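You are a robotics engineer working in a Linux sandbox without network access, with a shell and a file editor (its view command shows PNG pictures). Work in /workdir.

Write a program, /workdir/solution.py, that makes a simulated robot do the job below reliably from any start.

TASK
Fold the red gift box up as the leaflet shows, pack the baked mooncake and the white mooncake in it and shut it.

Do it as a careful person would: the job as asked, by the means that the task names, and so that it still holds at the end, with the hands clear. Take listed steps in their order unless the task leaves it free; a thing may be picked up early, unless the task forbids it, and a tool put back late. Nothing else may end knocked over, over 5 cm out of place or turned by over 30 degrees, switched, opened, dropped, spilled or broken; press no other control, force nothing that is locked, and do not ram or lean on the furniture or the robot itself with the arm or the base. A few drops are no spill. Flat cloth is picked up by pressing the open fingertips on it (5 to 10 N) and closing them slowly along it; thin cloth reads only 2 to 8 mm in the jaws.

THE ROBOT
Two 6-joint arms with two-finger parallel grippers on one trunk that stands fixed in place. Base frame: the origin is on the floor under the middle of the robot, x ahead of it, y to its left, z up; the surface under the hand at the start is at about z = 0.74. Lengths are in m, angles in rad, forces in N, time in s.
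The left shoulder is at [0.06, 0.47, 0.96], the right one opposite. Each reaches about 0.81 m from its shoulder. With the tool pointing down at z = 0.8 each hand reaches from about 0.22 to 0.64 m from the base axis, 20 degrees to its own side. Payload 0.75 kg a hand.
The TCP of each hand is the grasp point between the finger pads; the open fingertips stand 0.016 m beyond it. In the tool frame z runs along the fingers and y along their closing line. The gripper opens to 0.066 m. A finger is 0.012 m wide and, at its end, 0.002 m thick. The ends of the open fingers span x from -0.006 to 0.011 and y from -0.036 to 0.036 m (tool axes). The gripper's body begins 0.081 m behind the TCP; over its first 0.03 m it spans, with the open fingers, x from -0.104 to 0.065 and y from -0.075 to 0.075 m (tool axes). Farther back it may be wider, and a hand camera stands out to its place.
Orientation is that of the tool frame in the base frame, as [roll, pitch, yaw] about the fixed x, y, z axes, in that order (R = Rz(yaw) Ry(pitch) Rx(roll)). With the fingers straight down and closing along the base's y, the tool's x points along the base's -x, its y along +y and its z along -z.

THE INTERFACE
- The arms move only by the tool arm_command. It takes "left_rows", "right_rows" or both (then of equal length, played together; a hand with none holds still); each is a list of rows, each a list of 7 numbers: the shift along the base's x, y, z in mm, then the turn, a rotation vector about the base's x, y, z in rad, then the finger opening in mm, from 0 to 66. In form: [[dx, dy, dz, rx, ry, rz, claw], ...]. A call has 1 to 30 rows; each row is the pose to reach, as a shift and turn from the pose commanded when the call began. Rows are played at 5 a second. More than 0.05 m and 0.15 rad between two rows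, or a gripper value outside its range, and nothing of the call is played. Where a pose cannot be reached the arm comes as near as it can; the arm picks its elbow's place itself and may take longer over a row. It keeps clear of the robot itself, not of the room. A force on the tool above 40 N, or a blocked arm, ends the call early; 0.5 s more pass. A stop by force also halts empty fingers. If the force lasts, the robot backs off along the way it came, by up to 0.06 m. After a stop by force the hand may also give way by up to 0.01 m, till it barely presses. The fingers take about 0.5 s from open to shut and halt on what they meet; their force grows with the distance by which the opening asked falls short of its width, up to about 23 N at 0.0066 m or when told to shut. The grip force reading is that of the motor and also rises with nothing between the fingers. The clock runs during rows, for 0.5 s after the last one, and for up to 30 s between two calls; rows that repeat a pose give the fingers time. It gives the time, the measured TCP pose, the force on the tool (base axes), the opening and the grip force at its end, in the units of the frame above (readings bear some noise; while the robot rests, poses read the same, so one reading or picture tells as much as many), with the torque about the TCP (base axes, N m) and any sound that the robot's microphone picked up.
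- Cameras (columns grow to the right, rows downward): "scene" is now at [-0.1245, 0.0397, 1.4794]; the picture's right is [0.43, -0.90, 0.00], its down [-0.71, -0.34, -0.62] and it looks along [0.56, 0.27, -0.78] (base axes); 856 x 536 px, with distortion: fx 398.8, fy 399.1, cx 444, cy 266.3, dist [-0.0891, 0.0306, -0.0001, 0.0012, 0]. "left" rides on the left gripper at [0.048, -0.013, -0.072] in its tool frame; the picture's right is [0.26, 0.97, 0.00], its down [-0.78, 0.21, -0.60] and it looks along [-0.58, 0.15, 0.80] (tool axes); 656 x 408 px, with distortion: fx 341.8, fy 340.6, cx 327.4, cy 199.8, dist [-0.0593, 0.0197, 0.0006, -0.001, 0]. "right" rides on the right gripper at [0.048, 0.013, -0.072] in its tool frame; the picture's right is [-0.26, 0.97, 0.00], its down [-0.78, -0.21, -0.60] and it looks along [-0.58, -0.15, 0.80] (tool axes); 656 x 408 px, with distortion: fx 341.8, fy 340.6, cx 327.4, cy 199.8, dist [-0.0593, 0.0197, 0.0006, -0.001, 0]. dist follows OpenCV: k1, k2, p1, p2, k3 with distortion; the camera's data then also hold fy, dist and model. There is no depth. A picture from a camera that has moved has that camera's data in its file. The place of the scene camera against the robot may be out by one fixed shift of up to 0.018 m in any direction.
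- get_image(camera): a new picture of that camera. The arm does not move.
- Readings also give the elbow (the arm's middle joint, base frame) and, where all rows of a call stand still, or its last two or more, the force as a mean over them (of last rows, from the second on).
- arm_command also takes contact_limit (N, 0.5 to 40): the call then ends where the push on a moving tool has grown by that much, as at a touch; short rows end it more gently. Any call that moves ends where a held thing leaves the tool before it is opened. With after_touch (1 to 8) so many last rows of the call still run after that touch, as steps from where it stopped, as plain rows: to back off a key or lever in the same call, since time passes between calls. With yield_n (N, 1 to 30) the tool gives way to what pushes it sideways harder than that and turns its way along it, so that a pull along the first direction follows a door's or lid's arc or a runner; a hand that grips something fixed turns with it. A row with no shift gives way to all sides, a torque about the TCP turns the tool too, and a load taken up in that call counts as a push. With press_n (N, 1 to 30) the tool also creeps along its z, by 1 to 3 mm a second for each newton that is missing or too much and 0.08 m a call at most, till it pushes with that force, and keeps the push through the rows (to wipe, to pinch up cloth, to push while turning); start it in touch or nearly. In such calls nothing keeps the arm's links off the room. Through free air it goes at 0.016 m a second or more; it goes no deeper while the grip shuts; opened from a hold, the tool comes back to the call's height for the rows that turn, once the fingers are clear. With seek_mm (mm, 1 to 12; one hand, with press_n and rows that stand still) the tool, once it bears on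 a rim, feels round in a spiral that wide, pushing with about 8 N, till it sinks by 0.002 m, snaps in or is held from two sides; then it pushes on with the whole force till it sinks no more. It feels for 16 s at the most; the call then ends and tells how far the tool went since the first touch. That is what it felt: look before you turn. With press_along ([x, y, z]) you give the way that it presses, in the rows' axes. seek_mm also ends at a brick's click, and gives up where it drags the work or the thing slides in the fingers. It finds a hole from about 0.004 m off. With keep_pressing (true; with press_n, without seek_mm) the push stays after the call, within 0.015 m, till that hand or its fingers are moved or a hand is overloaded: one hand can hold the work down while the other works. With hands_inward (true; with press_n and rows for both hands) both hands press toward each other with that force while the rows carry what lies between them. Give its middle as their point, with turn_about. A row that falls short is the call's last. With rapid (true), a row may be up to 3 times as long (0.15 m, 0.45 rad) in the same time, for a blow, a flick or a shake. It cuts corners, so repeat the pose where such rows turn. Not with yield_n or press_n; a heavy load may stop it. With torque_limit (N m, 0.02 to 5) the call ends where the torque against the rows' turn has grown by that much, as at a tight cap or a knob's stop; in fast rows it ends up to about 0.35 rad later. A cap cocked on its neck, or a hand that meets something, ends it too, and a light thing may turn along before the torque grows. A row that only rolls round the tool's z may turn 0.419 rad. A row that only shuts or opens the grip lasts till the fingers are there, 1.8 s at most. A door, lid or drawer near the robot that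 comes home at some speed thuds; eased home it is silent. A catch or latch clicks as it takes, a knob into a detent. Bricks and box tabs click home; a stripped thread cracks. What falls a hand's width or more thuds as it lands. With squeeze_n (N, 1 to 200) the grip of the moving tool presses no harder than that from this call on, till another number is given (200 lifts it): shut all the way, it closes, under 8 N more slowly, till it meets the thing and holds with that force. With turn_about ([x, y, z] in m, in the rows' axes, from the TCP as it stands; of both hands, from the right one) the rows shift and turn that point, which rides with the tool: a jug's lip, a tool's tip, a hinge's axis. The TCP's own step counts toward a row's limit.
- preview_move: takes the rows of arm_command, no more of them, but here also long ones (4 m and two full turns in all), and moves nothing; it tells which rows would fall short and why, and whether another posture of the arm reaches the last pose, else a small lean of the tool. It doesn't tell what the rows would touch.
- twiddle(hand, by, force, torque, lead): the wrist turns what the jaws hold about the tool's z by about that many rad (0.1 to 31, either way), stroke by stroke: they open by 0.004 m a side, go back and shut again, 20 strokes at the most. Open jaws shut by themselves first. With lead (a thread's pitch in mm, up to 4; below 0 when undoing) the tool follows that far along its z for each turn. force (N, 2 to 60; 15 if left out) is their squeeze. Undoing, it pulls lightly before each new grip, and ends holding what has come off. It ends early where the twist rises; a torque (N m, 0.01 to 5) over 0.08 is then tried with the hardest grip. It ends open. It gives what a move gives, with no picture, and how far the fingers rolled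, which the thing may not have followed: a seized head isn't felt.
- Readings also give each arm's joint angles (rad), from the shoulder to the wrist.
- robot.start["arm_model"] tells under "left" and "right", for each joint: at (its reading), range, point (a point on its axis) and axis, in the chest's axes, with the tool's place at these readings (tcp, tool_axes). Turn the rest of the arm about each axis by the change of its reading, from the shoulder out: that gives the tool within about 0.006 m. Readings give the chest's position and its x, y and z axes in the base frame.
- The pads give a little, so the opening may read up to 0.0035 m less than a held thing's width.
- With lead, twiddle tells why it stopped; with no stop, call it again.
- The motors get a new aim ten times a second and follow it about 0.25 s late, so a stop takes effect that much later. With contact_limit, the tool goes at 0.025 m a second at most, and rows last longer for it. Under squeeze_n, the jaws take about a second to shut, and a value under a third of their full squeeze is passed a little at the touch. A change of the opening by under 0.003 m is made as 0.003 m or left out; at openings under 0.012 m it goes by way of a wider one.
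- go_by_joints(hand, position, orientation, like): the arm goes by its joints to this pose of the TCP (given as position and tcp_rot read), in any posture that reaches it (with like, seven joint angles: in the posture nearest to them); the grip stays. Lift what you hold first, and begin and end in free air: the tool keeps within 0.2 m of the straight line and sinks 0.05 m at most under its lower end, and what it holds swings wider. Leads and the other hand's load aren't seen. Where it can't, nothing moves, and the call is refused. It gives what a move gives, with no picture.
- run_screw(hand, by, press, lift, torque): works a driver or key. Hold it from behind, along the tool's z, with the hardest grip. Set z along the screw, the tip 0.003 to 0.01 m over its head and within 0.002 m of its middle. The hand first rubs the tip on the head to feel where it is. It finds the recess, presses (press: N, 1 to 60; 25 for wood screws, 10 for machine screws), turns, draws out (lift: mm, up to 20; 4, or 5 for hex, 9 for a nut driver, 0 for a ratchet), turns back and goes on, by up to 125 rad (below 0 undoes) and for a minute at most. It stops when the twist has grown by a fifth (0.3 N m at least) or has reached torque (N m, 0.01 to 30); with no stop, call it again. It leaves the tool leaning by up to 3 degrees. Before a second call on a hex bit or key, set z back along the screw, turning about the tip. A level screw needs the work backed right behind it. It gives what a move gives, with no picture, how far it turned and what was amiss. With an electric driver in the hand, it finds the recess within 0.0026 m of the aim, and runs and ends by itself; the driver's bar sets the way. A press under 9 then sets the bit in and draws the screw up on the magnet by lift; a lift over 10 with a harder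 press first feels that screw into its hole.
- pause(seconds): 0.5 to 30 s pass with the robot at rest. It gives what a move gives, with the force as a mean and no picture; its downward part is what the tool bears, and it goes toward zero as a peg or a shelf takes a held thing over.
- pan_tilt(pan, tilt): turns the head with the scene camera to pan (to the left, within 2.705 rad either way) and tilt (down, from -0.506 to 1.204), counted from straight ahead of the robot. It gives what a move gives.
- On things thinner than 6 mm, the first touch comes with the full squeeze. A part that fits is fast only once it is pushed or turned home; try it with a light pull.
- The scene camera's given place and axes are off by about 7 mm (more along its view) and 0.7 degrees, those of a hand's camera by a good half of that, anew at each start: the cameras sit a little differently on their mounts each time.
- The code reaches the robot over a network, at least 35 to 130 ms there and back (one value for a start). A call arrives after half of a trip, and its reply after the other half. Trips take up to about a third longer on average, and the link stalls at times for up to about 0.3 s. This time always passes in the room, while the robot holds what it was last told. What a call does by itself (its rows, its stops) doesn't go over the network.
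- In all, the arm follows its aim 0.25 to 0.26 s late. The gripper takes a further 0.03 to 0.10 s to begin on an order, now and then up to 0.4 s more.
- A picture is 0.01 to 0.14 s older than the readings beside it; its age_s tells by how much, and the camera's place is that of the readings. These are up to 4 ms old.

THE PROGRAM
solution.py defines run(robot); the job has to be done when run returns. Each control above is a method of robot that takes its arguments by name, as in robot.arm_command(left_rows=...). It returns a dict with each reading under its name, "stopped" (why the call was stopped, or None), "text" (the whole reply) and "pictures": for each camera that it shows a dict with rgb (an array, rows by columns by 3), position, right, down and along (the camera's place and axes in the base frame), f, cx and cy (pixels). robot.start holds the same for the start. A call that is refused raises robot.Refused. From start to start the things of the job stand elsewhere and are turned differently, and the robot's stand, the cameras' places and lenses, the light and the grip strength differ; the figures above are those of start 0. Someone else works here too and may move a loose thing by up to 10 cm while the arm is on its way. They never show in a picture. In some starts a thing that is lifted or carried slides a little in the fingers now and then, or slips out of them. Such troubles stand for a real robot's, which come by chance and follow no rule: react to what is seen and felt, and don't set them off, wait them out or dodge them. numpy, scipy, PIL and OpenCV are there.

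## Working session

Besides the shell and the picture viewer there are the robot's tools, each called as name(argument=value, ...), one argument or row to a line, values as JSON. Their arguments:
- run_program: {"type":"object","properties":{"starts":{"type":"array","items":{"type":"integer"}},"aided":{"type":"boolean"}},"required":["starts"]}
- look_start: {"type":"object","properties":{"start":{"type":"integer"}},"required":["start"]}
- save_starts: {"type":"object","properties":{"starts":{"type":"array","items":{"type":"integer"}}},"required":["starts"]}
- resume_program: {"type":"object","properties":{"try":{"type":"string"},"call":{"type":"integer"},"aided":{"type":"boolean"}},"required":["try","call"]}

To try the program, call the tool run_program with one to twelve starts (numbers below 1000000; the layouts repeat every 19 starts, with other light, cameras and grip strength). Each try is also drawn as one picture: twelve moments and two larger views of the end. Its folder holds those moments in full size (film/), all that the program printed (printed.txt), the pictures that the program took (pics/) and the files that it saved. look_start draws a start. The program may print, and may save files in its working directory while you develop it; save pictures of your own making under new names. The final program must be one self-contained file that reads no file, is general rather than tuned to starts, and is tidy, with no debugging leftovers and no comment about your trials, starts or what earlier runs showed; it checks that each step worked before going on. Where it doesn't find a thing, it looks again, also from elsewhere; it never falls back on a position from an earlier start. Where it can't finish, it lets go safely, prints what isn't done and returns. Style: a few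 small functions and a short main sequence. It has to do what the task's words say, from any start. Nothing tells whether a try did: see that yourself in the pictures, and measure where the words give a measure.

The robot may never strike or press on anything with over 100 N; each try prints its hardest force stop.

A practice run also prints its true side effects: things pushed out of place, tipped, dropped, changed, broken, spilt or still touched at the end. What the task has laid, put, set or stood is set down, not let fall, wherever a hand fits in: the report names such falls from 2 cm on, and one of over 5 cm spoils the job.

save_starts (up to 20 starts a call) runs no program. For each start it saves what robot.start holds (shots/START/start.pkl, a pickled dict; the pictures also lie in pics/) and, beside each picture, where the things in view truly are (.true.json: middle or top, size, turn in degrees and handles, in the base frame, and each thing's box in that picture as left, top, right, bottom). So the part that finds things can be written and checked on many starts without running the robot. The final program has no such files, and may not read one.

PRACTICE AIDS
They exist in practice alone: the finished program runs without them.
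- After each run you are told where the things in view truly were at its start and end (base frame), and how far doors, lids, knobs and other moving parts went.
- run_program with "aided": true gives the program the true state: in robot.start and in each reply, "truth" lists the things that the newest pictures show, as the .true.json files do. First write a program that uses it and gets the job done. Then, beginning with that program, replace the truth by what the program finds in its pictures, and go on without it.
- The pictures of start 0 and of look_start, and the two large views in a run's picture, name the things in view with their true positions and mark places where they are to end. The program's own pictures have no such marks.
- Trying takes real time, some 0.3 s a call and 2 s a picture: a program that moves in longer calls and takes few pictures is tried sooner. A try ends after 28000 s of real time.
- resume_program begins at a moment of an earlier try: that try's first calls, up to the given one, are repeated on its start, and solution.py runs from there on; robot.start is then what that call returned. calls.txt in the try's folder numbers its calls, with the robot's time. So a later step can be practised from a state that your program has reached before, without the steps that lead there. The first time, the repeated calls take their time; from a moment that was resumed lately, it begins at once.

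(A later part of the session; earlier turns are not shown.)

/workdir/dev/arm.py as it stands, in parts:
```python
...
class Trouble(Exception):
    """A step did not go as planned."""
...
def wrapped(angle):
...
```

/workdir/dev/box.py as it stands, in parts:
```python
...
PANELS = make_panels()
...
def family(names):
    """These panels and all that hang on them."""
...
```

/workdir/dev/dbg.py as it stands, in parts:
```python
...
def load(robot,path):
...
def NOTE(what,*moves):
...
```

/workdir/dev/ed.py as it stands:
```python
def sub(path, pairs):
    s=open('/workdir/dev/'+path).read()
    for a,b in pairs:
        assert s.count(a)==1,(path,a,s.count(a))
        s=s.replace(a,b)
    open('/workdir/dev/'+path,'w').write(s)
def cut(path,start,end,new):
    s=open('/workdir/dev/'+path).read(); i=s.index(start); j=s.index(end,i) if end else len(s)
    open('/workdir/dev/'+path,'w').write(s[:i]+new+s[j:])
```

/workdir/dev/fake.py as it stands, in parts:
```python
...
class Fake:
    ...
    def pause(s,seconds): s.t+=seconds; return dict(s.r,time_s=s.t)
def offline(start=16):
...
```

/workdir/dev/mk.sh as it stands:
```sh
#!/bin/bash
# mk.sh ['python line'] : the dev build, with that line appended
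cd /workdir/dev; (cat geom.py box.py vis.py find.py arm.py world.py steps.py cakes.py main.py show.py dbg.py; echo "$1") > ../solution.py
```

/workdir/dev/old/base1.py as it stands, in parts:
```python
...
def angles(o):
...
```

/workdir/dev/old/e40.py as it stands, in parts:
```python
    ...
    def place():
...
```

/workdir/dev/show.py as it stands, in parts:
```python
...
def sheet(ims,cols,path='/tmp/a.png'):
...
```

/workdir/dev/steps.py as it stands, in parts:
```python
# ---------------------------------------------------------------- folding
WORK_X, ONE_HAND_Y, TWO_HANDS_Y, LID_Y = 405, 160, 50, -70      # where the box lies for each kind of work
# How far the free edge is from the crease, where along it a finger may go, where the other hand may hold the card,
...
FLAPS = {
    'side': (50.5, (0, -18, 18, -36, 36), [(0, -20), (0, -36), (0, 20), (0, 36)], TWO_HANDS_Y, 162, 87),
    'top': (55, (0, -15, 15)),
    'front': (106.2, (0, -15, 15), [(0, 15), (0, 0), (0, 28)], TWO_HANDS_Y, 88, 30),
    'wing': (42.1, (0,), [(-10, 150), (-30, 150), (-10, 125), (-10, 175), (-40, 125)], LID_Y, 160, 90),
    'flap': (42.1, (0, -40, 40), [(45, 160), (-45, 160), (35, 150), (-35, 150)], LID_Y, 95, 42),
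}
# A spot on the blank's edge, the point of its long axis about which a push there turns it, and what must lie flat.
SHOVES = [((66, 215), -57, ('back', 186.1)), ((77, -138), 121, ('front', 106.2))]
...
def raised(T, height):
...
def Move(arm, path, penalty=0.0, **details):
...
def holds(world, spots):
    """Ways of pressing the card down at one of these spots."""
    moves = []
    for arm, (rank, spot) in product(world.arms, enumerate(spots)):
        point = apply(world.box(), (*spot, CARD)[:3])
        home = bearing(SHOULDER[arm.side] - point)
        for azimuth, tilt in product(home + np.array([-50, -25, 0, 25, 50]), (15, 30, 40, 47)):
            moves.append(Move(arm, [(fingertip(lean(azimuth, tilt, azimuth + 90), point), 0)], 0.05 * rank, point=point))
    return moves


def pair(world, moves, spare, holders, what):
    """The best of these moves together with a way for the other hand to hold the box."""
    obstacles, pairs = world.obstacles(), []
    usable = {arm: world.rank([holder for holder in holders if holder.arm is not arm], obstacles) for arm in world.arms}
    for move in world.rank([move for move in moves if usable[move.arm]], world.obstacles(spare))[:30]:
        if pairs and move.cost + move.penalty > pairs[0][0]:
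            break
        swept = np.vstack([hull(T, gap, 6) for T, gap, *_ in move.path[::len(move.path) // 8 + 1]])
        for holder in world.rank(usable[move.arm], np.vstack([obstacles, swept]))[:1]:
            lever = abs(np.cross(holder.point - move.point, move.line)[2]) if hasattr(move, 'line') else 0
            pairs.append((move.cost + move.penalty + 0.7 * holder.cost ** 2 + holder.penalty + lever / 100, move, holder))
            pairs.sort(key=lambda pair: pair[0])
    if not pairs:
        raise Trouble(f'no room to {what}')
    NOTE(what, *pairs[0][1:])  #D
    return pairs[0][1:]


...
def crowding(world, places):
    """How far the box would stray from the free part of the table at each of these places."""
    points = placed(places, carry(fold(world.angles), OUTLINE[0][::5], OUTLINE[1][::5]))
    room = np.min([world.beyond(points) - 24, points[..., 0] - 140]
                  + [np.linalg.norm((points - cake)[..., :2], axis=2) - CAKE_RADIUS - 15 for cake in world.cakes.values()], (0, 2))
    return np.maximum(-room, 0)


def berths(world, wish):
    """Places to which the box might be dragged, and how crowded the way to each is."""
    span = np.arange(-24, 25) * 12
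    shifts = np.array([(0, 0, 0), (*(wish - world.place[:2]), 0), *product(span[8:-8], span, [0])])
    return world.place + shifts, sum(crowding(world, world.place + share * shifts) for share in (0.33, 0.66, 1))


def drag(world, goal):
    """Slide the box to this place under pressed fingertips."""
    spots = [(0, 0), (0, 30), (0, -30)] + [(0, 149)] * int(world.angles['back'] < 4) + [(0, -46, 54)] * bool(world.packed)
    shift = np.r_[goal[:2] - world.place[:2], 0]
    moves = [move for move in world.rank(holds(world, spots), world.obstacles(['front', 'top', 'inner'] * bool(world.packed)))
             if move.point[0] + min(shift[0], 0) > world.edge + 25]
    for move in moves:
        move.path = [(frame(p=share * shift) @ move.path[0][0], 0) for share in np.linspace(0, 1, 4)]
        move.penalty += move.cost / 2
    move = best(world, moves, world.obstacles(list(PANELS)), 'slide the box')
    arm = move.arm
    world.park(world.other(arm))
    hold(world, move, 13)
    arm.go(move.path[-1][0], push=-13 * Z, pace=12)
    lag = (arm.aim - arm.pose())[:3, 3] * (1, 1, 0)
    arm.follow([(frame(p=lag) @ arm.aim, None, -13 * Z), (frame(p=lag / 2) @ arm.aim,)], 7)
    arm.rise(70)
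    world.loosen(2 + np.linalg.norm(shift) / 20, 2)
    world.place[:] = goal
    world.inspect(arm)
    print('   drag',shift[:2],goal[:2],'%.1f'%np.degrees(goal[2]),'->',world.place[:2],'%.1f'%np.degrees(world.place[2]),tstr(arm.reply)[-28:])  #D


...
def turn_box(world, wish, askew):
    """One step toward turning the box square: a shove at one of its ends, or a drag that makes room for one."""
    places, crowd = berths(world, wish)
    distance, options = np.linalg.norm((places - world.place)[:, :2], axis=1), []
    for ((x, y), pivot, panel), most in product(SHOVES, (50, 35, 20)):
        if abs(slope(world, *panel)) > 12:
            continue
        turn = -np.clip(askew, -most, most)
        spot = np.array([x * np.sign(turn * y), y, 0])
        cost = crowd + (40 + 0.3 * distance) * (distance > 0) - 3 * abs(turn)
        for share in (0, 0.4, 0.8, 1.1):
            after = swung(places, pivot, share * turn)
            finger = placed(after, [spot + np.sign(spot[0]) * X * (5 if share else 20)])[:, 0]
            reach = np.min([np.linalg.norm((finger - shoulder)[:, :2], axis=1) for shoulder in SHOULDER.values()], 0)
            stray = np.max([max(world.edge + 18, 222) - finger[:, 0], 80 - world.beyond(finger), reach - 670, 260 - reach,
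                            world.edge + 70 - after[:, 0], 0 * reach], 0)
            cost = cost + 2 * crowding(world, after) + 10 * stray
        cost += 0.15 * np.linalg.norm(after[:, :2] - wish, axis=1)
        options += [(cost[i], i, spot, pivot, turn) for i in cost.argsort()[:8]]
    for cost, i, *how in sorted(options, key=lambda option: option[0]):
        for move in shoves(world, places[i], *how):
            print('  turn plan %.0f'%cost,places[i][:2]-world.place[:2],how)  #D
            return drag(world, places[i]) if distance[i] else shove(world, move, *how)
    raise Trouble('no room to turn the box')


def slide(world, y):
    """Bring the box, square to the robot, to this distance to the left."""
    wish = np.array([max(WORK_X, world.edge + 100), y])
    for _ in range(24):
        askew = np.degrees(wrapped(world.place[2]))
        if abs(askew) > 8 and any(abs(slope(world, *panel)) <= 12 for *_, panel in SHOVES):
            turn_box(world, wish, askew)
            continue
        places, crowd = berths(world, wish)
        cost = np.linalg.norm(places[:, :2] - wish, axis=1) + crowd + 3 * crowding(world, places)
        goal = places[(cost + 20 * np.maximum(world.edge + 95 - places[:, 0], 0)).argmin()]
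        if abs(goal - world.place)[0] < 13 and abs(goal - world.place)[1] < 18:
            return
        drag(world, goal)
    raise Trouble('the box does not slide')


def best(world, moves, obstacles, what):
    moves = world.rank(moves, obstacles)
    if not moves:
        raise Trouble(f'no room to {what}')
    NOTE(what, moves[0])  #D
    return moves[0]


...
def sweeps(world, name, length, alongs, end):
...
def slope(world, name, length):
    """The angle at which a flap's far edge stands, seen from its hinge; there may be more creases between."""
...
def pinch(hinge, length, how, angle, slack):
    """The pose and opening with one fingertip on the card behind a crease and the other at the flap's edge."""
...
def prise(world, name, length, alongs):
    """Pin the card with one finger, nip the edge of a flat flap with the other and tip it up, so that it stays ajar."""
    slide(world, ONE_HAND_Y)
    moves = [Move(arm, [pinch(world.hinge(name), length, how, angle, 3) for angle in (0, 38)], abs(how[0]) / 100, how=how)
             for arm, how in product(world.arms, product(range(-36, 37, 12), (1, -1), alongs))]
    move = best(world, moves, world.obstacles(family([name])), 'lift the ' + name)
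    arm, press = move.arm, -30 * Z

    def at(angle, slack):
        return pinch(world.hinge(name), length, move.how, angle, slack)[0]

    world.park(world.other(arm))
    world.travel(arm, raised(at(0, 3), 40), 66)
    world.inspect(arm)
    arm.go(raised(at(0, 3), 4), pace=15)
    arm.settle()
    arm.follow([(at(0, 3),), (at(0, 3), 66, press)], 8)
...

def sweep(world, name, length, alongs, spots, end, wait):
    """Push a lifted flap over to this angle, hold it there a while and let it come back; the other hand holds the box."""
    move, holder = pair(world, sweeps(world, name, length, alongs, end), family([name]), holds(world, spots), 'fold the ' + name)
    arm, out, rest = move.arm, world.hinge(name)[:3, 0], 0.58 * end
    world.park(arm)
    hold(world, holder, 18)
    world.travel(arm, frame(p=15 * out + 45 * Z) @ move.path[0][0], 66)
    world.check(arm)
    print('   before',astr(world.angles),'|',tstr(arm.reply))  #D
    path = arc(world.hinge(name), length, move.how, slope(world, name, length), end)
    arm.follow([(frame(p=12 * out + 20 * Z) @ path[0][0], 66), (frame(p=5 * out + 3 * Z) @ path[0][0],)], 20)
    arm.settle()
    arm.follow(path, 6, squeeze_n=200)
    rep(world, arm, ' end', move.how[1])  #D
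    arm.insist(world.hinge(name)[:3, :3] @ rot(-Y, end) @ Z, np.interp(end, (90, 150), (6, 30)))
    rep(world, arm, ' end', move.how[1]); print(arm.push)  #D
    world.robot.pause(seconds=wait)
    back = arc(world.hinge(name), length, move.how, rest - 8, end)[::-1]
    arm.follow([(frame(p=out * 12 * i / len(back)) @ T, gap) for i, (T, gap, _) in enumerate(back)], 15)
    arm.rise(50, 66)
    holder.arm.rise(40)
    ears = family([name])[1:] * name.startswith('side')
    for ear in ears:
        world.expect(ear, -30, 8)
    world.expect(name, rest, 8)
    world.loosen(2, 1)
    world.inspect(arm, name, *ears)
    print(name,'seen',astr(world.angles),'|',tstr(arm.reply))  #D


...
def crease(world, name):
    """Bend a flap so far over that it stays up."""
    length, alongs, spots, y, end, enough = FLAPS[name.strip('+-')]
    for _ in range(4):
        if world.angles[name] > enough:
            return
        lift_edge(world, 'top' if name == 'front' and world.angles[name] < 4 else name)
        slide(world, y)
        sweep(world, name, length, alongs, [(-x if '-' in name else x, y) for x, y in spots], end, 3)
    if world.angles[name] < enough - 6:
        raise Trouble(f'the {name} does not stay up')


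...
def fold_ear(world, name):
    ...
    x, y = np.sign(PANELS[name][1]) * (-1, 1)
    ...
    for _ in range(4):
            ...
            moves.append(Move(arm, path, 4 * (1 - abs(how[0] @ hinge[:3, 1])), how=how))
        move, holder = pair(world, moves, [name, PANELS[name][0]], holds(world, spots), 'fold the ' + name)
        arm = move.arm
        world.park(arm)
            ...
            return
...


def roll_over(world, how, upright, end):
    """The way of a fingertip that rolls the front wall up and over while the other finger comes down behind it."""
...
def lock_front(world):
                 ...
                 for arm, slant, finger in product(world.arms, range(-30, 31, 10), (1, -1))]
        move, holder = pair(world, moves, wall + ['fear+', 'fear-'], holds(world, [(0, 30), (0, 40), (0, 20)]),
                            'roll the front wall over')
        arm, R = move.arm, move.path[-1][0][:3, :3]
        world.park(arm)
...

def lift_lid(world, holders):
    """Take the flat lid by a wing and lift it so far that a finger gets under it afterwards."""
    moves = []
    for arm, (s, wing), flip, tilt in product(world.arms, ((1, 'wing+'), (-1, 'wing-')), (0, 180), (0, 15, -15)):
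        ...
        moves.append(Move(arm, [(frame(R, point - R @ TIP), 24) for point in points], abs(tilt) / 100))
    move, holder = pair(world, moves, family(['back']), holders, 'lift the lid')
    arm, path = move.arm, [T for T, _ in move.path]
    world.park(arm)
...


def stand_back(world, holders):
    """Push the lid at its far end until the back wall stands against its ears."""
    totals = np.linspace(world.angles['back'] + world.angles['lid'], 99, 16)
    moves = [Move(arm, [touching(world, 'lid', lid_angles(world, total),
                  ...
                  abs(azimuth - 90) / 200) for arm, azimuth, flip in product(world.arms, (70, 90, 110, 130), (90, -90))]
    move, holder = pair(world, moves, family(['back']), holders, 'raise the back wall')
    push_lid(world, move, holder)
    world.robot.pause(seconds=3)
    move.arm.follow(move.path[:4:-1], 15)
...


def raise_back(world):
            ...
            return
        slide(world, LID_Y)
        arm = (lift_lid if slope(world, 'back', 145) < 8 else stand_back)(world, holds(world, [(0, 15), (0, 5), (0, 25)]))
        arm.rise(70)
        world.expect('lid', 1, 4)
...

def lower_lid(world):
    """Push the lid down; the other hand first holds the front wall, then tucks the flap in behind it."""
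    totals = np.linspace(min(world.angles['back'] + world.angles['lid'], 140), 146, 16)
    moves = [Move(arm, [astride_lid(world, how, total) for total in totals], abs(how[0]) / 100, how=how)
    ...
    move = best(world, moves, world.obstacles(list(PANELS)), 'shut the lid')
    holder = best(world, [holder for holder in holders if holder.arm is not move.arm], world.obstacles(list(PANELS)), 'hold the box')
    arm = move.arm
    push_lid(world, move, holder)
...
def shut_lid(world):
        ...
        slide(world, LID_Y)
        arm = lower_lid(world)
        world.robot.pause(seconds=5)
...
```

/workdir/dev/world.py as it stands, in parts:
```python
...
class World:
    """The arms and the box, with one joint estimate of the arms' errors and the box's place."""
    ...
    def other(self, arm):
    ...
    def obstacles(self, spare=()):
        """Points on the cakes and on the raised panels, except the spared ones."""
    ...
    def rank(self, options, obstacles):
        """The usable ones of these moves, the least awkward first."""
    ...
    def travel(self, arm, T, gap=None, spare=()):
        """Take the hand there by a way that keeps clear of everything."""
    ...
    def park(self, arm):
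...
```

```bash
cat > /tmp/t7.py <<'E'
import sys; sys.path.insert(0,'/workdir/dev'); import fake; from fake import S; import numpy as np
f=fake.offline(5); w=S.World(f); w.edge=185; S.NOTE=lambda *a:None
w.angles.update({'side+':93,'side-':14,'top':10,'fear+':-25,'bear+':-25})
for yaw in (0,-10,10):
  for cx in (365,375,385,395):
    out=[]
    for cy in (20,50,90):
        w.place[:]=cx,cy,np.radians(yaw)
        L,al,spots=S.FLAPS['side'][:3]
        mv=w.rank(S.sweeps(w,'side-',L,al,162),w.obstacles(S.family(['side-'])))
        try:
            m,h=S.pair(w,mv,S.family(['side-']),S.holds(w,spots),'x'); out.append('%s %.2f %.2f'%(m.arm.side[0],m.cost,h.cost))
        except S.Trouble: out.append('none(%d)'%len(mv))
        out[-1]+=' cr %.0f'%S.crowding(w,w.place[None])[0]
    print(yaw,cx,out)
E
cd /tmp; python3 t7.py; cat > /tmp/t8.py <<'E'
import pickle,sys,json,glob,time
sys.path.insert(0,'/workdir'); from solution import *
ims=[]
for f in ('083_start5/look017','083_start5/look019','083_start5/look004','083_start5/look003'):
    pic,*_=pickle.load(open(f'/workdir/runs/{f}.pkl','rb')); ims.append(np.uint8(255*(pic['rgb']/255)**.55)[::-1,::-1])
pic,_=pickle.load(open(sorted(glob.glob('/workdir/runs/083_start13/pic*.pkl'))[0],'rb')); ims.append(np.uint8(255*(pic['rgb']/255)**.55)[::-1,::-1])
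ims.append(cv2.resize(cv2.imread('/workdir/runs/083_start5/film/'+sorted(__import__('os').listdir('/workdir/runs/083_start5/film'))[-1])[...,::-1],(656,408)))
sheet(ims,3)
E
python3 t8.py
```

```text
0 365 ['none(0) cr 0', 'none(0) cr 0', 'none(0) cr 0']
0 375 ['l 0.77 0.46 cr 4', 'r 0.79 0.51 cr 4', 'r 0.66 0.82 cr 4']
0 385 ['l 0.24 0.45 cr 14', 'l 0.28 0.70 cr 14', 'l 0.11 0.75 cr 14']
0 395 ['l 0.29 0.47 cr 24', 'l 0.24 0.58 cr 24', 'l 0.12 0.76 cr 24']
-10 365 ['l 0.80 0.40 cr 12', 'l 0.75 0.48 cr 8', 'l 0.69 0.46 cr 0']
-10 375 ['l 0.60 0.43 cr 21', 'r 0.70 0.53 cr 18', 'l 0.66 0.66 cr 2']
-10 385 ['r 0.40 0.32 cr 28', 'r 0.45 0.28 cr 20', 'l 0.19 0.91 cr 4']
-10 395 ['l 0.29 0.45 cr 38', 'l 0.21 0.56 cr 30', 'l 0.42 0.61 cr 14']
10 365 ['r 0.87 0.34 cr 9', 'r 0.90 0.51 cr 9', 'r 0.85 0.20 cr 9']
10 375 ['r 0.57 0.41 cr 19', 'r 0.42 0.49 cr 19', 'r 0.57 0.30 cr 19']
10 385 ['l 0.28 0.65 cr 29', 'l 0.22 0.63 cr 29', 'l 0.32 0.75 cr 29']
10 395 ['l 0.36 0.51 cr 39', 'l 0.21 0.66 cr 39', 'l 0.16 0.76 cr 39']
```

View /tmp/a.png

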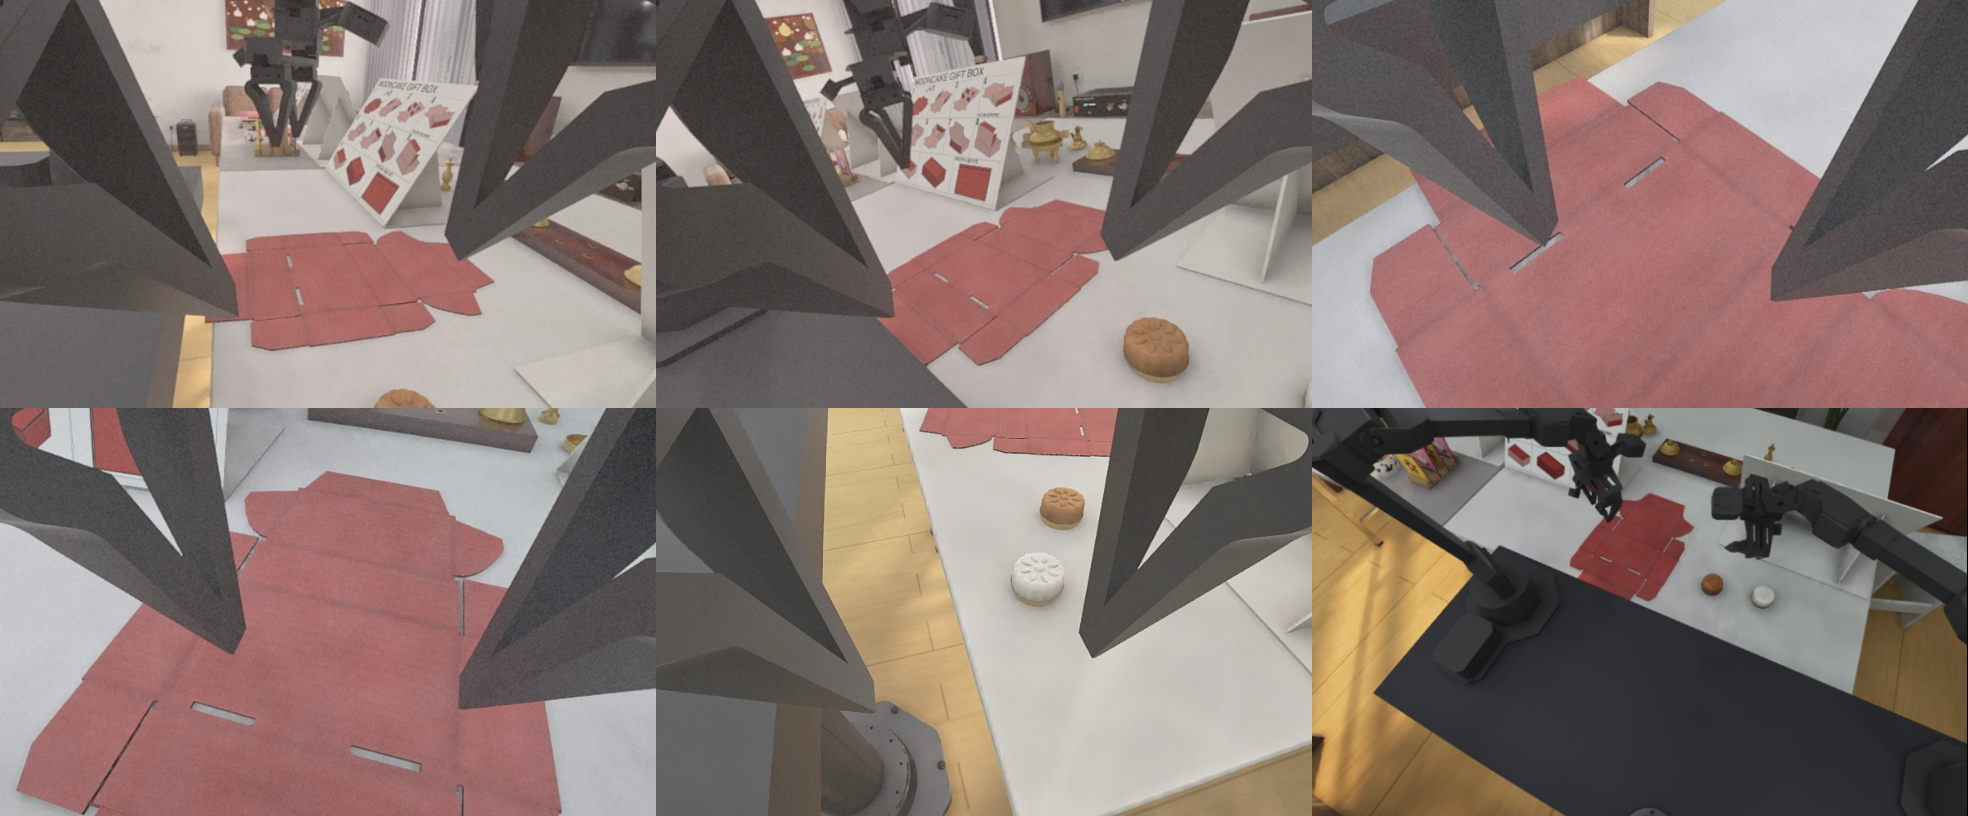

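```bash
cd /workdir/dev; python3 - <<'E'
from ed import *
cut('steps.py',"    for _ in range(24):\n        askew","    raise Trouble('the box does not slide')",'''    drags = 0
    for _ in range(24):
        askew = np.degrees(wrapped(world.place[2]))
        if abs(askew) > 8 and any(abs(slope(world, *panel)) <= 12 for *_, panel in SHOVES):
            turn_box(world, wish, askew)
            continue
        places, crowd = berths(world, wish)
        cost = (np.linalg.norm((places[:, :2] - wish) * (1.3, 1), axis=1) + crowd + crowding(world, places) ** 2 / 5
                + 6 * np.maximum(max(world.edge + 95, NEAREST_X) - places[:, 0], 0))
        if cost[0] < cost.min() + 18 + 5 * drags:
            return
        drag(world, places[cost.argmin()])
        drags += 1
''')
sub('steps.py',[("WORK_X, ONE_HAND_Y, TWO_HANDS_Y, LID_Y = 405, 160, 50, -70      #","WORK_X, NEAREST_X, ONE_HAND_Y, TWO_HANDS_Y, LID_Y = 405, 385, 160, 50, -70      #"),
("""    span = np.arange(-24, 25) * 12
    shifts = np.array([(0, 0, 0), (*(wish - world.place[:2]), 0), *product(span[8:-8], span, [0])])
    return world.place + shifts, sum(crowding(world, world.place + share * shifts) for share in (0.33, 0.66, 1))
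""","""    shifts = np.array([(0, 0, 0), *product(range(-180, 181, 9), range(-280, 281, 14), [0])], float)
    shifts[1:, :2] += (wish - world.place[:2] + (4.5, 7)) % (9, 14) - (4.5, 7)
    return world.place + shifts, sum(crowding(world, world.place + share * shifts) for share in (0.33, 0.66))
"""),
("cost = crowd + (40 + 0.3 * distance)","cost = crowd + (50 + 0.3 * distance)"),
("cost = cost + 2 * crowding(world, after) + 10 * stray","cost = cost + crowding(world, after) ** 2 / 10 + 10 * stray"),
("points[..., 0] - 140]","points[..., 0] - 120]"),
])
E
./mk.sh; cd /tmp; for s in 5 11; do timeout 400 python3 -u /workdir/dev/fake.py $s > f$s.txt 2>&1 & done; wait; for s in 5 11; do grep -h "TROUBLE\|sim \|Error\|Not done\|plan [flrchs]\|drag\|shove \[" f$s.txt | grep -v "slide the\|plan shove" | sed 's/->.*//; s/ cam [-0-9]*//g; s/ tilt [-0-9]* az [-0-9]*//g;s/ cost//g; s/lag.*\] \[/[/' | awk '!/plan/ || /0\.[89]/' | cut -c1-130; done
```

```text
   drag [ 70.1 -64.3] [423. 274.] -92.0 
   shove [ -77. -138.    0.] 20 [428.9 232.4] -72.0 
   drag [-131.9  -14.4] [297. 218.] -72.0 
   shove [ 66. 215.   0.] 20 [287.7 235.5] -52.0 
   drag [   9.3 -101.5] [297. 134.] -52.0 
   shove [ 66. 215.   0.] 35 [268.7 153.4] -17.0 
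   drag [ 19.3 -33.4] [288. 120.] -17.0 
   shove [ 66. 215.   0.] 17 [271.4 122.5] 0.0 
   drag [ 88.6 -72.5] [360.  50.] 0.0 
   drag [  0. 124.] [360. 174.] 0.0 
   drag [   0. -124.] [360.  50.] 0.0 
TROUBLE crease ('side+',) no room to fold the side+ | 
TROUBLE crease ('side+',) no room to fold the side+ | 
TROUBLE crease ('side+',) no room to fold the side+ | 
TROUBLE crease ('side+',) no room to fold the side+ | 
Not done (no room to fold the side+): crease side+, crease side-, fold_ear fear+, fold_ear bear+, fold_ear fear-, fold_ear bear-, 
sim 362.0600000000002 calls 216 pics 50 cpu 34.912816762924194
   drag [-68.4 -12.3] [315. 232.] 143.7 
   shove [  77. -138.    0.] -50 [364.1 142.3] 93.7 
   drag [ 4.9 75.7] [369. 218.] 93.7 
   shove [  77. -138.    0.] -20 [364.4 176.2] 73.7 
   drag [  4.6 111.8] [369. 288.] 73.7 
   shove [  77. -138.    0.] -35 [328.5 227.6] 38.7 
   drag [31.5 60.4] [360. 288.] 38.7 
   shove [  77. -138.    0.] -20 [323.1 267.8] 18.7 
   drag [ 27.9 -91.8] [351. 176.] 18.7 
   shove [  77. -138.    0.] -19 [312.3 169.6] -0.0 
   drag [  92.7 -119.6] [405.  50.] -0.0 
   drag [ -9. 110.] [396. 160.] -0.0 
   drag [   9. -110.] [405.  50.] -0.0 
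  plan fold the side+ | l 0.87 | r 0.47
   drag [  0. 110.] [405. 160.] -0.0 
   drag [   0. -110.] [405.  50.] -0.0 
  plan fold the bear- | l 0.10 | r 0.99
  plan fold the front | r 0.50 | l 0.81
   drag [  0. 110.] [405. 160.] -0.0 
   drag [   0. -230.] [405. -70.] -0.0 
  plan carry the white cake | r 0.82
sim 1131.0 calls 592 pics 113 cpu 63.6035590171814
```

```bash
cd /workdir/dev; python3 - <<'E'
from ed import *
sub('steps.py',[("def best(world, moves, obstacles, what):",'''def station(world, y, plan):
    """Slide the box to this distance to the left, and on from there till the hands have room; gives their moves."""
    def awkward(place):
        here, world.place[:] = world.place.copy(), place
        try:
            return max(move.cost for move in plan())
        except Trouble:
            return 2
        finally:
            world.place[:] = here

    slide(world, y)
    for bearable in (0.9, 0.96, 1):
        with suppress(Trouble):
            if max(move.cost for move in (moves := plan())) < bearable:
                NOTE('', *moves)  #D
                return moves
        places = world.place + sorted(product((0, -16, 16, -32, 32), (0, -28, 28, -56, 56), [0]), key=np.linalg.norm)
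        costs = []
        for place in places[1:][(crowding(world, places) < 18)[1:] & (places[1:, 0] > world.edge + 80)]:
            costs.append((awkward(place), *place))
            if costs[-1][0] < 0.78:
                break
        if costs and min(costs)[0] < awkward(world.place) - 0.05:
            drag(world, np.array(min(costs)[1:]))
    return plan()


def best(world, moves, obstacles, what):'''),
("    NOTE(what, moves[0])  #D\n",""),("    NOTE(what, *pairs[0][1:])  #D\n",""),
("""    slide(world, ONE_HAND_Y)
    moves = [Move(arm, [pinch(world.hinge(name), length, how, angle, 3) for angle in (0, 38)], abs(how[0]) / 100, how=how)
             for arm, how in product(world.arms, product(range(-36, 37, 12), (1, -1), alongs))]
    move = best(world, moves, world.obstacles(family([name])), 'lift the ' + name)
    arm, press = move.arm, -30 * Z

""","""    def plan():
        moves = [Move(arm, [pinch(world.hinge(name), length, how, angle, 3) for angle in (0, 38)], abs(how[0]) / 100, how=how)
                 for arm, how in product(world.arms, product(range(-36, 37, 12), (1, -1), alongs))]
        return [best(world, moves, world.obstacles(family([name])), 'lift the ' + name)]

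"""),
("""    world.park(world.other(arm))
    world.travel(arm, raised(at(0, 3), 40), 66)""","""    move, = station(world, ONE_HAND_Y, plan)
    arm, press = move.arm, -30 * Z
    world.park(world.other(arm))
    world.travel(arm, raised(at(0, 3), 40), 66)"""),
("def sweep(world, name, length, alongs, spots, end, wait):","def sweep(world, name, length, alongs, spots, y, end):"),
("""    move, holder = pair(world, sweeps(world, name, length, alongs, end), family([name]), holds(world, spots), 'fold the ' + name)
""","""    move, holder = station(world, y, lambda: pair(world, sweeps(world, name, length, alongs, end), family([name]),
                                                  holds(world, spots), 'fold the ' + name))
"""),("pause(seconds=wait)","pause(seconds=3)"),
("""        slide(world, y)
        sweep(world, name, length, alongs, [(-x if '-' in name else x, y) for x, y in spots], end, 3)""",
"""        sweep(world, name, length, alongs, [(-x if '-' in name else x, y) for x, y in spots], y, end)"""),
("""    for _ in range(4):
        slide(world, TWO_HANDS_Y)
        hinge, moves = world.hinge(name), []""","""
    def plan():
        hinge, moves = world.hinge(name), []"""),
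("""        move, holder = pair(world, moves, [name, PANELS[name][0]], holds(world, spots), 'fold the ' + name)
""","""        return pair(world, moves, [name, PANELS[name][0]], holds(world, spots), 'fold the ' + name)

    for _ in range(4):
        move, holder = station(world, TWO_HANDS_Y, plan)
"""),
("""    for _ in range(4):
        slide(world, TWO_HANDS_Y)
        moves = [Move(arm, roll_over(""","""
    def plan():
        moves = [Move(arm, roll_over("""),
("""        move, holder = pair(world, moves, wall + ['fear+', 'fear-'], holds(world, [(0, 30), (0, 40), (0, 20)]),
                            'roll the front wall over')
""","""        return pair(world, moves, wall + ['fear+', 'fear-'], holds(world, [(0, 30), (0, 40), (0, 20)]), 'lock the front wall')

    for _ in range(4):
        move, holder = station(world, TWO_HANDS_Y, plan)
"""),
("def lift_lid(world, holders):\n","def wing_grips(world):\n"),
('''    """Take the flat lid by a wing and lift it so far that a finger gets under it afterwards."""
    moves = []''','''    moves = []'''),
("""    move, holder = pair(world, moves, family(['back']), holders, 'lift the lid')
""",'''    return pair(world, moves, family(['back']), holds(world, BOTTOM_SPOTS), 'lift the lid')


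def lift_lid(world):
    """Take the flat lid by a wing and lift it so far that a finger gets under it afterwards."""
    move, holder = station(world, LID_Y, lambda: wing_grips(world))
'''),
('''def stand_back(world, holders):
    """Push the lid at its far end until the back wall stands against its ears."""
''','''def lid_pushes(world):
'''),
("""    move, holder = pair(world, moves, family(['back']), holders, 'raise the back wall')
""",'''    return pair(world, moves, family(['back']), holds(world, BOTTOM_SPOTS), 'raise the back wall')


def stand_back(world):
    """Push the lid at its far end until the back wall stands against its ears."""
    move, holder = station(world, LID_Y, lambda: lid_pushes(world))
'''),
("""        slide(world, LID_Y)
        arm = (lift_lid if slope(world, 'back', 145) < 8 else stand_back)(world, holds(world, [(0, 15), (0, 5), (0, 25)]))
""","""        arm = lift_lid(world) if slope(world, 'back', 145) < 8 else stand_back(world)
"""),
("# A spot on the blank's edge","BOTTOM_SPOTS = [(0, 15), (0, 5), (0, 25)]\n# A spot on the blank's edge"),
('''def lower_lid(world):
    """Push the lid down; the other hand first holds the front wall, then tucks the flap in behind it."""
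''','''def lid_closers(world):
'''),
("""    holder = best(world, [holder for holder in holders if holder.arm is not move.arm], world.obstacles(list(PANELS)), 'hold the box')
""",'''    holders = [holder for holder in holders if holder.arm is not move.arm]
    return move, best(world, holders, world.obstacles(list(PANELS)), 'hold the box')


def lower_lid(world):
    """Push the lid down; the other hand first holds the front wall, then tucks the flap in behind it."""
    move, holder = station(world, LID_Y, lambda: lid_closers(world))
'''),
("""        slide(world, LID_Y)
        arm = lower_lid(world)""","""        arm = lower_lid(world)"""),
])
sub('cakes.py',[("        arm = move.arm\n","        arm = move.arm\n        NOTE('cake', move)  #D\n")])
E
./mk.sh; cd /tmp; for s in 5 7; do timeout 400 python3 -u /workdir/dev/fake.py $s > f$s.txt 2>&1 & done; wait; for s in 5 7; do grep -h "TROUBLE\|sim \|Error\|Not done\|plan  \|drag\|shove \[\|== [3-9]" f$s.txt | grep -v "slide the\|plan shove" | sed 's/->.*//; s/ cam [-0-9]*//g; s/ tilt [-0-9]* az [-0-9]*//g;s/ cost//g; s/lag.*\] \[/[/; s/t=.*//' | awk '!/plan/ || /0\.[89]/' | cut -c1-130 | tr '\n' ';' ; echo; done
```

```text
SyntaxError: assignment expression cannot be used in a comprehension iterable expression;
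SyntaxError: assignment expression cannot be used in a comprehension iterable expression;
```

```bash
cd /workdir/dev; python3 - <<'E'
from ed import *
sub('steps.py',[("            if max(move.cost for move in (moves := plan())) < bearable:","            moves = plan()\n            if max(move.cost for move in moves) < bearable:")])
E
cat > ff.sh <<'E'
#!/bin/bash
# offline runs, condensed
cd /tmp; for s in "$@"; do timeout 500 python3 -u /workdir/dev/fake.py $s > f$s.txt 2>&1 & done; wait; for s in "$@"; do echo "## $s"; grep -h "TROUBLE\|sim \|Error\|Not done\|plan  \|plan cake\|drag\|shove \[\|== " f$s.txt | grep -v "slide the\|plan shove" | sed 's/->.*//; s/ cam [-0-9]*//g; s/ tilt [-0-9]* az [-0-9]*//g;s/ cost//g; s/lag.*\] \[/[/; s/ [a-z_]* [a-z+-]* *t=.*//; s/ [a-z_]* t=.*//; s/drag \[[^]]*\]/d/; s/shove \[[^]]*\]/s/; s/  */ /g' | awk '!/plan/ || /0\.[89]/' | cut -c1-100 | tr '\n' ';' ; echo; done
E
chmod +x ff.sh; ./mk.sh; ./ff.sh 5 7
```

```text
## 5
== 0;== 1; d [423. 274.] -92.0 ; s 20 [428.9 232.4] -72.0 ; d [297. 218.] -72.0 ; s 20 [287.7 235.5] -52.0 ; d [297. 134.] -52.0 ; s 35 [268.7 153.4] -17.0 ; d [288. 120.] -17.0 ; s 17 [271.4 122.5] 0.0 ; d [360. 50.] 0.0 ;== 2; d [360. 174.] 0.0 ;== 3; d [360. 50.] 0.0 ; d [328. 50.] 0.0 ;== 4; d [387. 160.] 0.0 ; d [378. 50.] 0.0 ;== 5;== 6; d [387. 78.] 0.0 ;== 7;== 8; plan | l 0.19 | r 0.86;== 9;== 10; plan | r 0.87 | l 0.61;== 11; d [396. 160.] 0.0 ;== 12;== 13; d [396. 132.] 0.0 ;== 14; d [387. 0.] 0.0 ; plan | l 0.43 | r 0.88;== 15; d [396. -70.] 0.0 ;== 16;== 17;== 18;== 19; plan cake | r 0.81;== 20;sim 1111.7999999999988 calls 600 pics 116 cpu 69.27293539047241;
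## 7
== 0;== 1; d [477. 288.] -105.5 ; s 35 [479.5 215.3] -70.5 ; d [477. 246.] -70.5 ; s 20 [497.7 209.4] -50.5 ; d [405. 134.] -50.5 ; s 35 [376.3 152.7] -15.5 ; d [387. 120.] -15.5 ; s 16 [371.7 122.1] 0.0 ; d [405. 50.] 0.0 ;== 2; d [405. 160.] 0.0 ;== 3; d [405. 50.] 0.0 ;== 4; d [405. 160.] 0.0 ; d [405. 50.] 0.0 ;== 5;== 6;== 7;== 8; d [389. 106.] 0.0 ; plan | l 0.27 | r 0.82;== 9; d [405. 50.] 0.0 ; plan | r 0.50 | l 0.81;== 10;== 11; d [405. 160.] 0.0 ;== 12;== 13;== 14; d [405. -70.] 0.0 ;== 15;== 16;== 17;== 18;== 19;== 20;sim 1087.6 calls 577 pics 109 cpu 64.05895137786865;
```

run_program(
  starts=[1,5,0,9,7,17],
  aided=true,
)

```text
start 1: the program ran to its end; ended at 154 s after 105 calls; force stops 0; side effects: none; picture: runs/084_start1/film.png
truly, at the start (base frame, m): red gift box middle [0.438, 0.278, 0.741], turned -101.0 degrees; baked mooncake middle [0.492, 0.055, 0.755], turned 72.0 degrees; red gift box inside top [0.44, 0.277, 0.743], turned -101.0 degrees; white mooncake middle [0.375, 0.058, 0.755], turned -150.0 degrees; red gift box left front ear middle [0.383, 0.398, 0.741], turned to -0.0 degrees (shut 90.0, open 0.0); red gift box left side middle [0.459, 0.383, 0.741], turned to -0.0 degrees (shut 90.0, open 0.0); red gift box right side middle [0.417, 0.173, 0.741], turned to -0.0 degrees (shut 90.0, open 0.0); red gift box right front ear middle [0.341, 0.188, 0.741], turned to -0.0 degrees (shut 90.0, open 0.0); red gift box front wall middle [0.362, 0.293, 0.741], turned to -0.0 degrees (shut 90.0, open 0.0); red gift box left back ear middle [0.534, 0.368, 0.741], turned to 0.0 degrees (shut 90.0, open 0.0); red gift box wall top middle [0.334, 0.298, 0.741], turned to -0.0 degrees (shut 90.0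, open 0.0); red gift box inner wall middle [0.306, 0.304, 0.741], turned to -0.0 degrees (shut 90.0, open 0.0); red gift box right back ear middle [0.493, 0.158, 0.741], turned to 0.0 degrees (shut 90.0, open 0.0); red gift box back wall middle [0.514, 0.263, 0.741], turned to -0.0 degrees (shut 90.0, open 0.0); red gift box left lid wing middle [0.605, 0.341, 0.741], turned to 0.0 degrees (shut 90.0, open 0.0); red gift box lid middle [0.584, 0.249, 0.741], turned to -0.0 degrees (shut 90.0, open 0.0)
truly, at the end (base frame, m): red gift box middle [0.438, 0.278, 0.741], turned -101.0 degrees; baked mooncake middle [0.389, -0.191, 0.755], turned 71.0 degrees; red gift box inside top [0.44, 0.277, 0.743], turned -101.0 degrees; white mooncake middle [0.348, 0.108, 0.755], turned -146.0 degrees; red gift box right front ear middle [0.341, 0.188, 0.741], turned to -0.0 degrees (shut 90.0, open 0.0); red gift box inner wall middle [0.306, 0.304, 0.741], turned to -0.0 degrees (shut 90.0, open 0.0); red gift box right side middle [0.417, 0.173, 0.741], turned to -0.0 degrees (shut 90.0, open 0.0); red gift box wall top middle [0.334, 0.298, 0.741], turned to -0.0 degrees (shut 90.0, open 0.0); red gift box left front ear middle [0.383, 0.398, 0.741], turned to -0.0 degrees (shut 90.0, open 0.0); red gift box front wall middle [0.362, 0.293, 0.741], turned to -0.0 degrees (shut 90.0, open 0.0); red gift box right back ear middle [0.493, 0.158, 0.741], turned to 0.0 degrees (shut 90.0, open 0.0); red gift box left side middle [0.459, 0.383, 0.741], turned to -0.0 degrees (shut 90.0, open 0.0); red gift box right lid wing middle [0.568, 0.156, 0.741], turned to 0.0 degrees (shut 90.0, open 0.0); red gift box back wall middle [0.514, 0.263, 0.741], turned to -0.0 degrees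 (shut 90.0, open 0.0); red gift box left back ear middle [0.534, 0.368, 0.741], turned to 0.0 degrees (shut 90.0, open 0.0); red gift box lid middle [0.584, 0.249, 0.741], turned to -0.0 degrees (shut 90.0, open 0.0)
truly, parts that move: red gift box left front ear turns from 90 (shut) to 0 (open) degrees: -0 at the start, -0 to -0 on the way, -0 at the end; red gift box left side turns from 90 (shut) to 0 (open) degrees: -0 at the start, -0 to -0 on the way, -0 at the end; red gift box right side turns from 90 (shut) to 0 (open) degrees: -0 at the start, -0 to -0 on the way, -0 at the end; red gift box right front ear turns from 90 (shut) to 0 (open) degrees: -0 at the start, -0 to -0 on the way, -0 at the end; red gift box front wall turns from 90 (shut) to 0 (open) degrees: -0 at the start, -0 to -0 on the way, -0 at the end; red gift box left back ear turns from 90 (shut) to 0 (open) degrees: 0 at the start, 0 to 0 on the way, 0 at the end; red gift box wall top turns from 90 (shut) to 0 (open) degrees: -0 at the start, -0 to -0 on the way, -0 at the end; red gift box inner wall turns from 90 (shut) to 0 (open) degrees: -0 at the start, -0 to -0 on the way, -0 at the end
7] [-2.4  3.  -1.7] [439.5 277.3] -101.9  box [438. 278. 741.] -101 t0
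front 298.0 0.40 0.13
== 1 lay_out t=50 cpu 6 wall 44
  plan cake | r cost 0.85 tilt 30 az -110 cam 70
cake True 0.94 0.00
   cake baked [493.5  52.5 740. ] seen [491.8  58.9 740. ] true [492.  55. 755.]
   grip 52.1 2.1 height 12.0
   grip 52.1 2.9 true [ 389. -191.  759.]
cake True 0.95 0.24
   cake baked [ 391. -180.  740.] seen [ 389.6 -183.7  740. ] true [ 389. -191.  755.]
  plan cake | r cost 0.48 tilt 30 az -90 cam 90
cake False 0.88 0.29
   cake white [372.4  55.8 740. ] seen [374.4  62.2 740. ] true [375.  58. 755.]
   grip 0.6 0.1 height 12.0
TROUBLE lay_out () the white cake is not in the fingers |  box [438. 278. 741.] -101 t0
search ['1.18 440 275 -100', '1.00 515 260 76']
cake True 0.98 0.58
cake False 0.89 0.40
survey (np.float64(440.0), np.float64(275.0), np.float64(-1.7453292519943295)) {'baked': array([ 389.7, -195.5,  740. ]), 'white': array([345.2, 106.1, 740. ])}
  plan cake | r cost 0.58 tilt 30 az -110 cam -110
cake False 0.63 0.27
   cake white [345.2 106.1 740. ] seen None true [348. 108. 755.]
TROUBLE lay_out () the white cake is not where it should be |  box [438. 278. 741.] -101 t0
search ['1.18 440 275 -100', '1.00 515 260 76']
cake True 0.98 0.55
cake False 0.90 0.40
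survey (np.float64(440.0), np.float64(275.0), np.float64(-1.7453292519943295)) {'baked': array([ 389.9, -195.5,  740. ]), 'white': array([345.3, 106.1, 740. ])}
  plan cake | r cost 0.58 tilt 30 az -110 cam -110
cake False 0.63 0.25
   cake white [345.3 106.1 740. ] seen None true [348. 108. 755.]
TROUBLE lay_out () the white cake is not where it should be |  box [438. 278. 741.] -101 t0
search ['1.18 440 275 -100', '1.00 515 260 76']
cake True 0.98 0.56
cake False 0.89 0.40
survey (np.float64(440.0), np.float64(275.0), np.float64(-1.7453292519943295)) {'baked': array([ 389.8, -195.6,  740. ]), 'white': array([345.2, 106.2, 740. ])}
  plan cake | r cost 0.58 tilt 30 az -110 cam -110
cake False 0.66 0.26
   cake white [345.2 106.2 740. ] seen None true [348. 108. 755.]
TROUBLE lay_out () the white cake is not where it should be |  box [438. 278. 741.] -101 t0
Not done (the white cake is not where it should be): lay_out, lift_edge top, crease side+, crease side-, fold_ear fear+, fold_ear bear+, fold_ear fear-, fold_ear bear-, crease front, lock_front, lift_edge wing+, lift_edge wing-, lift_edge flap, crease wing+, crease wing-, crease flap, raise_back, pack_cake baked, pack_cake white, shut_lid

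start 5: the program ran to its end; ended at 1276 s after 654 calls; force stops 1, the hardest at 40 N; side effects: none; picture: runs/084_start5/film.png
truly, at the start (base frame, m): red gift box middle [0.353, 0.338, 0.741], turned -92.0 degrees; baked mooncake middle [0.35, 0.093, 0.755], turned -165.0 degrees; red gift box inside top [0.355, 0.338, 0.743], turned -92.0 degrees; white mooncake middle [0.372, -0.036, 0.755], turned -83.0 degrees; red gift box left front ear middle [0.279, 0.448, 0.741], turned to -0.0 degrees (shut 90.0, open 0.0); red gift box left side middle [0.356, 0.445, 0.741], turned to -0.0 degrees (shut 90.0, open 0.0); red gift box front wall middle [0.276, 0.341, 0.741], turned to -0.0 degrees (shut 90.0, open 0.0); red gift box left back ear middle [0.433, 0.443, 0.741], turned to 0.0 degrees (shut 90.0, open 0.0); red gift box wall top middle [0.247, 0.342, 0.741], turned to -0.0 degrees (shut 90.0, open 0.0); red gift box inner wall middle [0.218, 0.343, 0.741], turned to -0.0 degrees (shut 90.0, open 0.0); red gift box back wall middle [0.43, 0.336, 0.741], turned to -0.0 degrees (shut 90.0, open 0.0); red gift box right front ear middle [0.272, 0.234, 0.741], turned to -0.0 degrees (shut 90.0, open 0.0); red gift box right side middle [0.349, 0.231, 0.741], turned to -0.0 degrees (shut 90.0, open 0.0); red gift box left lid wing middle [0.508, 0.428, 0.741], turned to 0.0 degrees (shut 90.0, open 0.0); red gift box right back ear middle [0.426, 0.229, 0.741], turned to 0.0 degrees (shut 90.0, open 0.0); red gift box lid middle [0.502, 0.333, 0.741], turned to -0.0 degrees (shut 90.0, open 0.0)
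truly, at the end (base frame, m): red gift box middle [0.385, -0.064, 0.742], turned 13.0 degrees; baked mooncake middle [0.296, -0.188, 0.755], turned -166.0 degrees; red gift box inside top [0.385, -0.062, 0.743], turned 13.0 degrees; white mooncake middle [0.41, -0.185, 0.755], turned -83.0 degrees; red gift box wall top middle [0.396, -0.111, 0.792], turned to 93.4 degrees (shut 90.0, open 0.0); red gift box left front ear middle [0.345, -0.122, 0.767], turned to 89.6 degrees (shut 90.0, open 0.0); red gift box left side middle [0.306, -0.081, 0.767], turned to 90.4 degrees (shut 90.0, open 0.0); red gift box front wall middle [0.396, -0.114, 0.767], turned to 89.5 degrees (shut 90.0, open 0.0); red gift box inner wall middle [0.395, -0.107, 0.767], turned to 85.8 degrees (shut 90.0, open 0.0); red gift box left back ear middle [0.323, -0.029, 0.767], turned to 91.5 degrees (shut 90.0, open 0.0); red gift box right back ear middle [0.426, -0.006, 0.767], turned to 91.1 degrees (shut 90.0, open 0.0); red gift box right side middle [0.465, -0.046, 0.767], turned to 90.0 degrees (shut 90.0, open 0.0); red gift box back wall middle [0.368, 0.012, 0.742], turned to -0.0 degrees (shut 90.0, open 0.0); red gift box left lid wing middle [0.261, 0.064, 0.746], turned to 14.9 degrees (shut 90.0, open 0.0); red gift box lid middle [0.353, 0.082, 0.741], turned to 0.0 degrees (shut 90.0, open 0.0); red gift box lid flap middle [0.338, 0.147, 0.747], turned to 14.0 degrees (shut 90.0, open 0.0)
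truly, parts that move: red gift box left front ear turns from 90 (shut) to 0 (open) degrees: -0 at the start, -72.2 to 163.1 on the way, 89.6 at the end; red gift box left side turns from 90 (shut) to 0 (open) degrees: -0 at the start, -0 to 159.1 on the way, 90.4 at the end; red gift box front wall turns from 90 (shut) to 0 (open) degrees: -0 at the start, -0.2 to 90.6 on the way, 89.5 at the end; red gift box left back ear turns from 90 (shut) to 0 (open) degrees: 0 at the start, -72.2 to 163.3 on the way, 91.5 at the end; red gift box wall top turns from 90 (shut) to 0 (open) degrees: -0 at the start, -0.1 to 97.5 on the way, 93.4 at the end; red gift box inner wall turns from 90 (shut) to 0 (open) degrees: -0 at the start, -1.2 to 109.4 on the way, 85.8 at the end; red gift box back wall turns from 90 (shut) to 0 (open) degrees: -0 at the start, -0.2 to 4 on the way, -0 at the end; red gift box right front ear turns from 90 (shut) to 0 (open) degrees: -0 at the start, -36.2 to 164.7 on the way, 89.6 at the end
18 wing-=15 box [393. 157. 742.] 7 t0
   prise flap 62.1 58.5 bear+=91 bear-=92 fear-=90 flap=38 inner=86 side+=90 side-=90 top=93 wing+=18 wing-=15 box [393. 157. 742.] 7 t0
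   prised flap=12 wing+=19 wing-=13 | bear+=91 bear-=92 fear-=90 flap=14 inner=86 side+=90 side-=90 top=93 wing+=18 wing-=15 box [393. 156. 742.] 7 t0
== 14 crease wing+ t=1196 cpu 132 wall 1232
   drag [   9.4 -224.1] [396. -70.] 6.1 -> [408.5 -52.8] 8.2 15 box [416. -50. 742.] 9 t0
  turn plan 46 [-48.5 -17.2] [array([-66., 215.,   0.]), -57, np.float64(-8.18230676731997)]
   drag [-48.5 -17.2] [360. -70.] 8.2 -> [378.6 -65.8] 12.0 5 box [385. -64. 742.] 13 t0
TROUBLE crease ('wing+',) no room to turn the box | bear+=91 bear-=92 fear-=90 flap=14 inner=86 side+=90 side-=90 top=93 wing+=18 wing-=15 box [385. -64. 742.] 13 t0
search ['1.14 380 -65 12', '0.95 325 85 -152']
cake True 0.97 0.45
cake False 0.90 0.47
survey (np.float64(380.0), np.float64(-65.0), np.float64(0.20943951023931956)) {'baked': array([ 290. , -180.3,  740. ]), 'white': array([ 400.3, -176.4,  740. ])}
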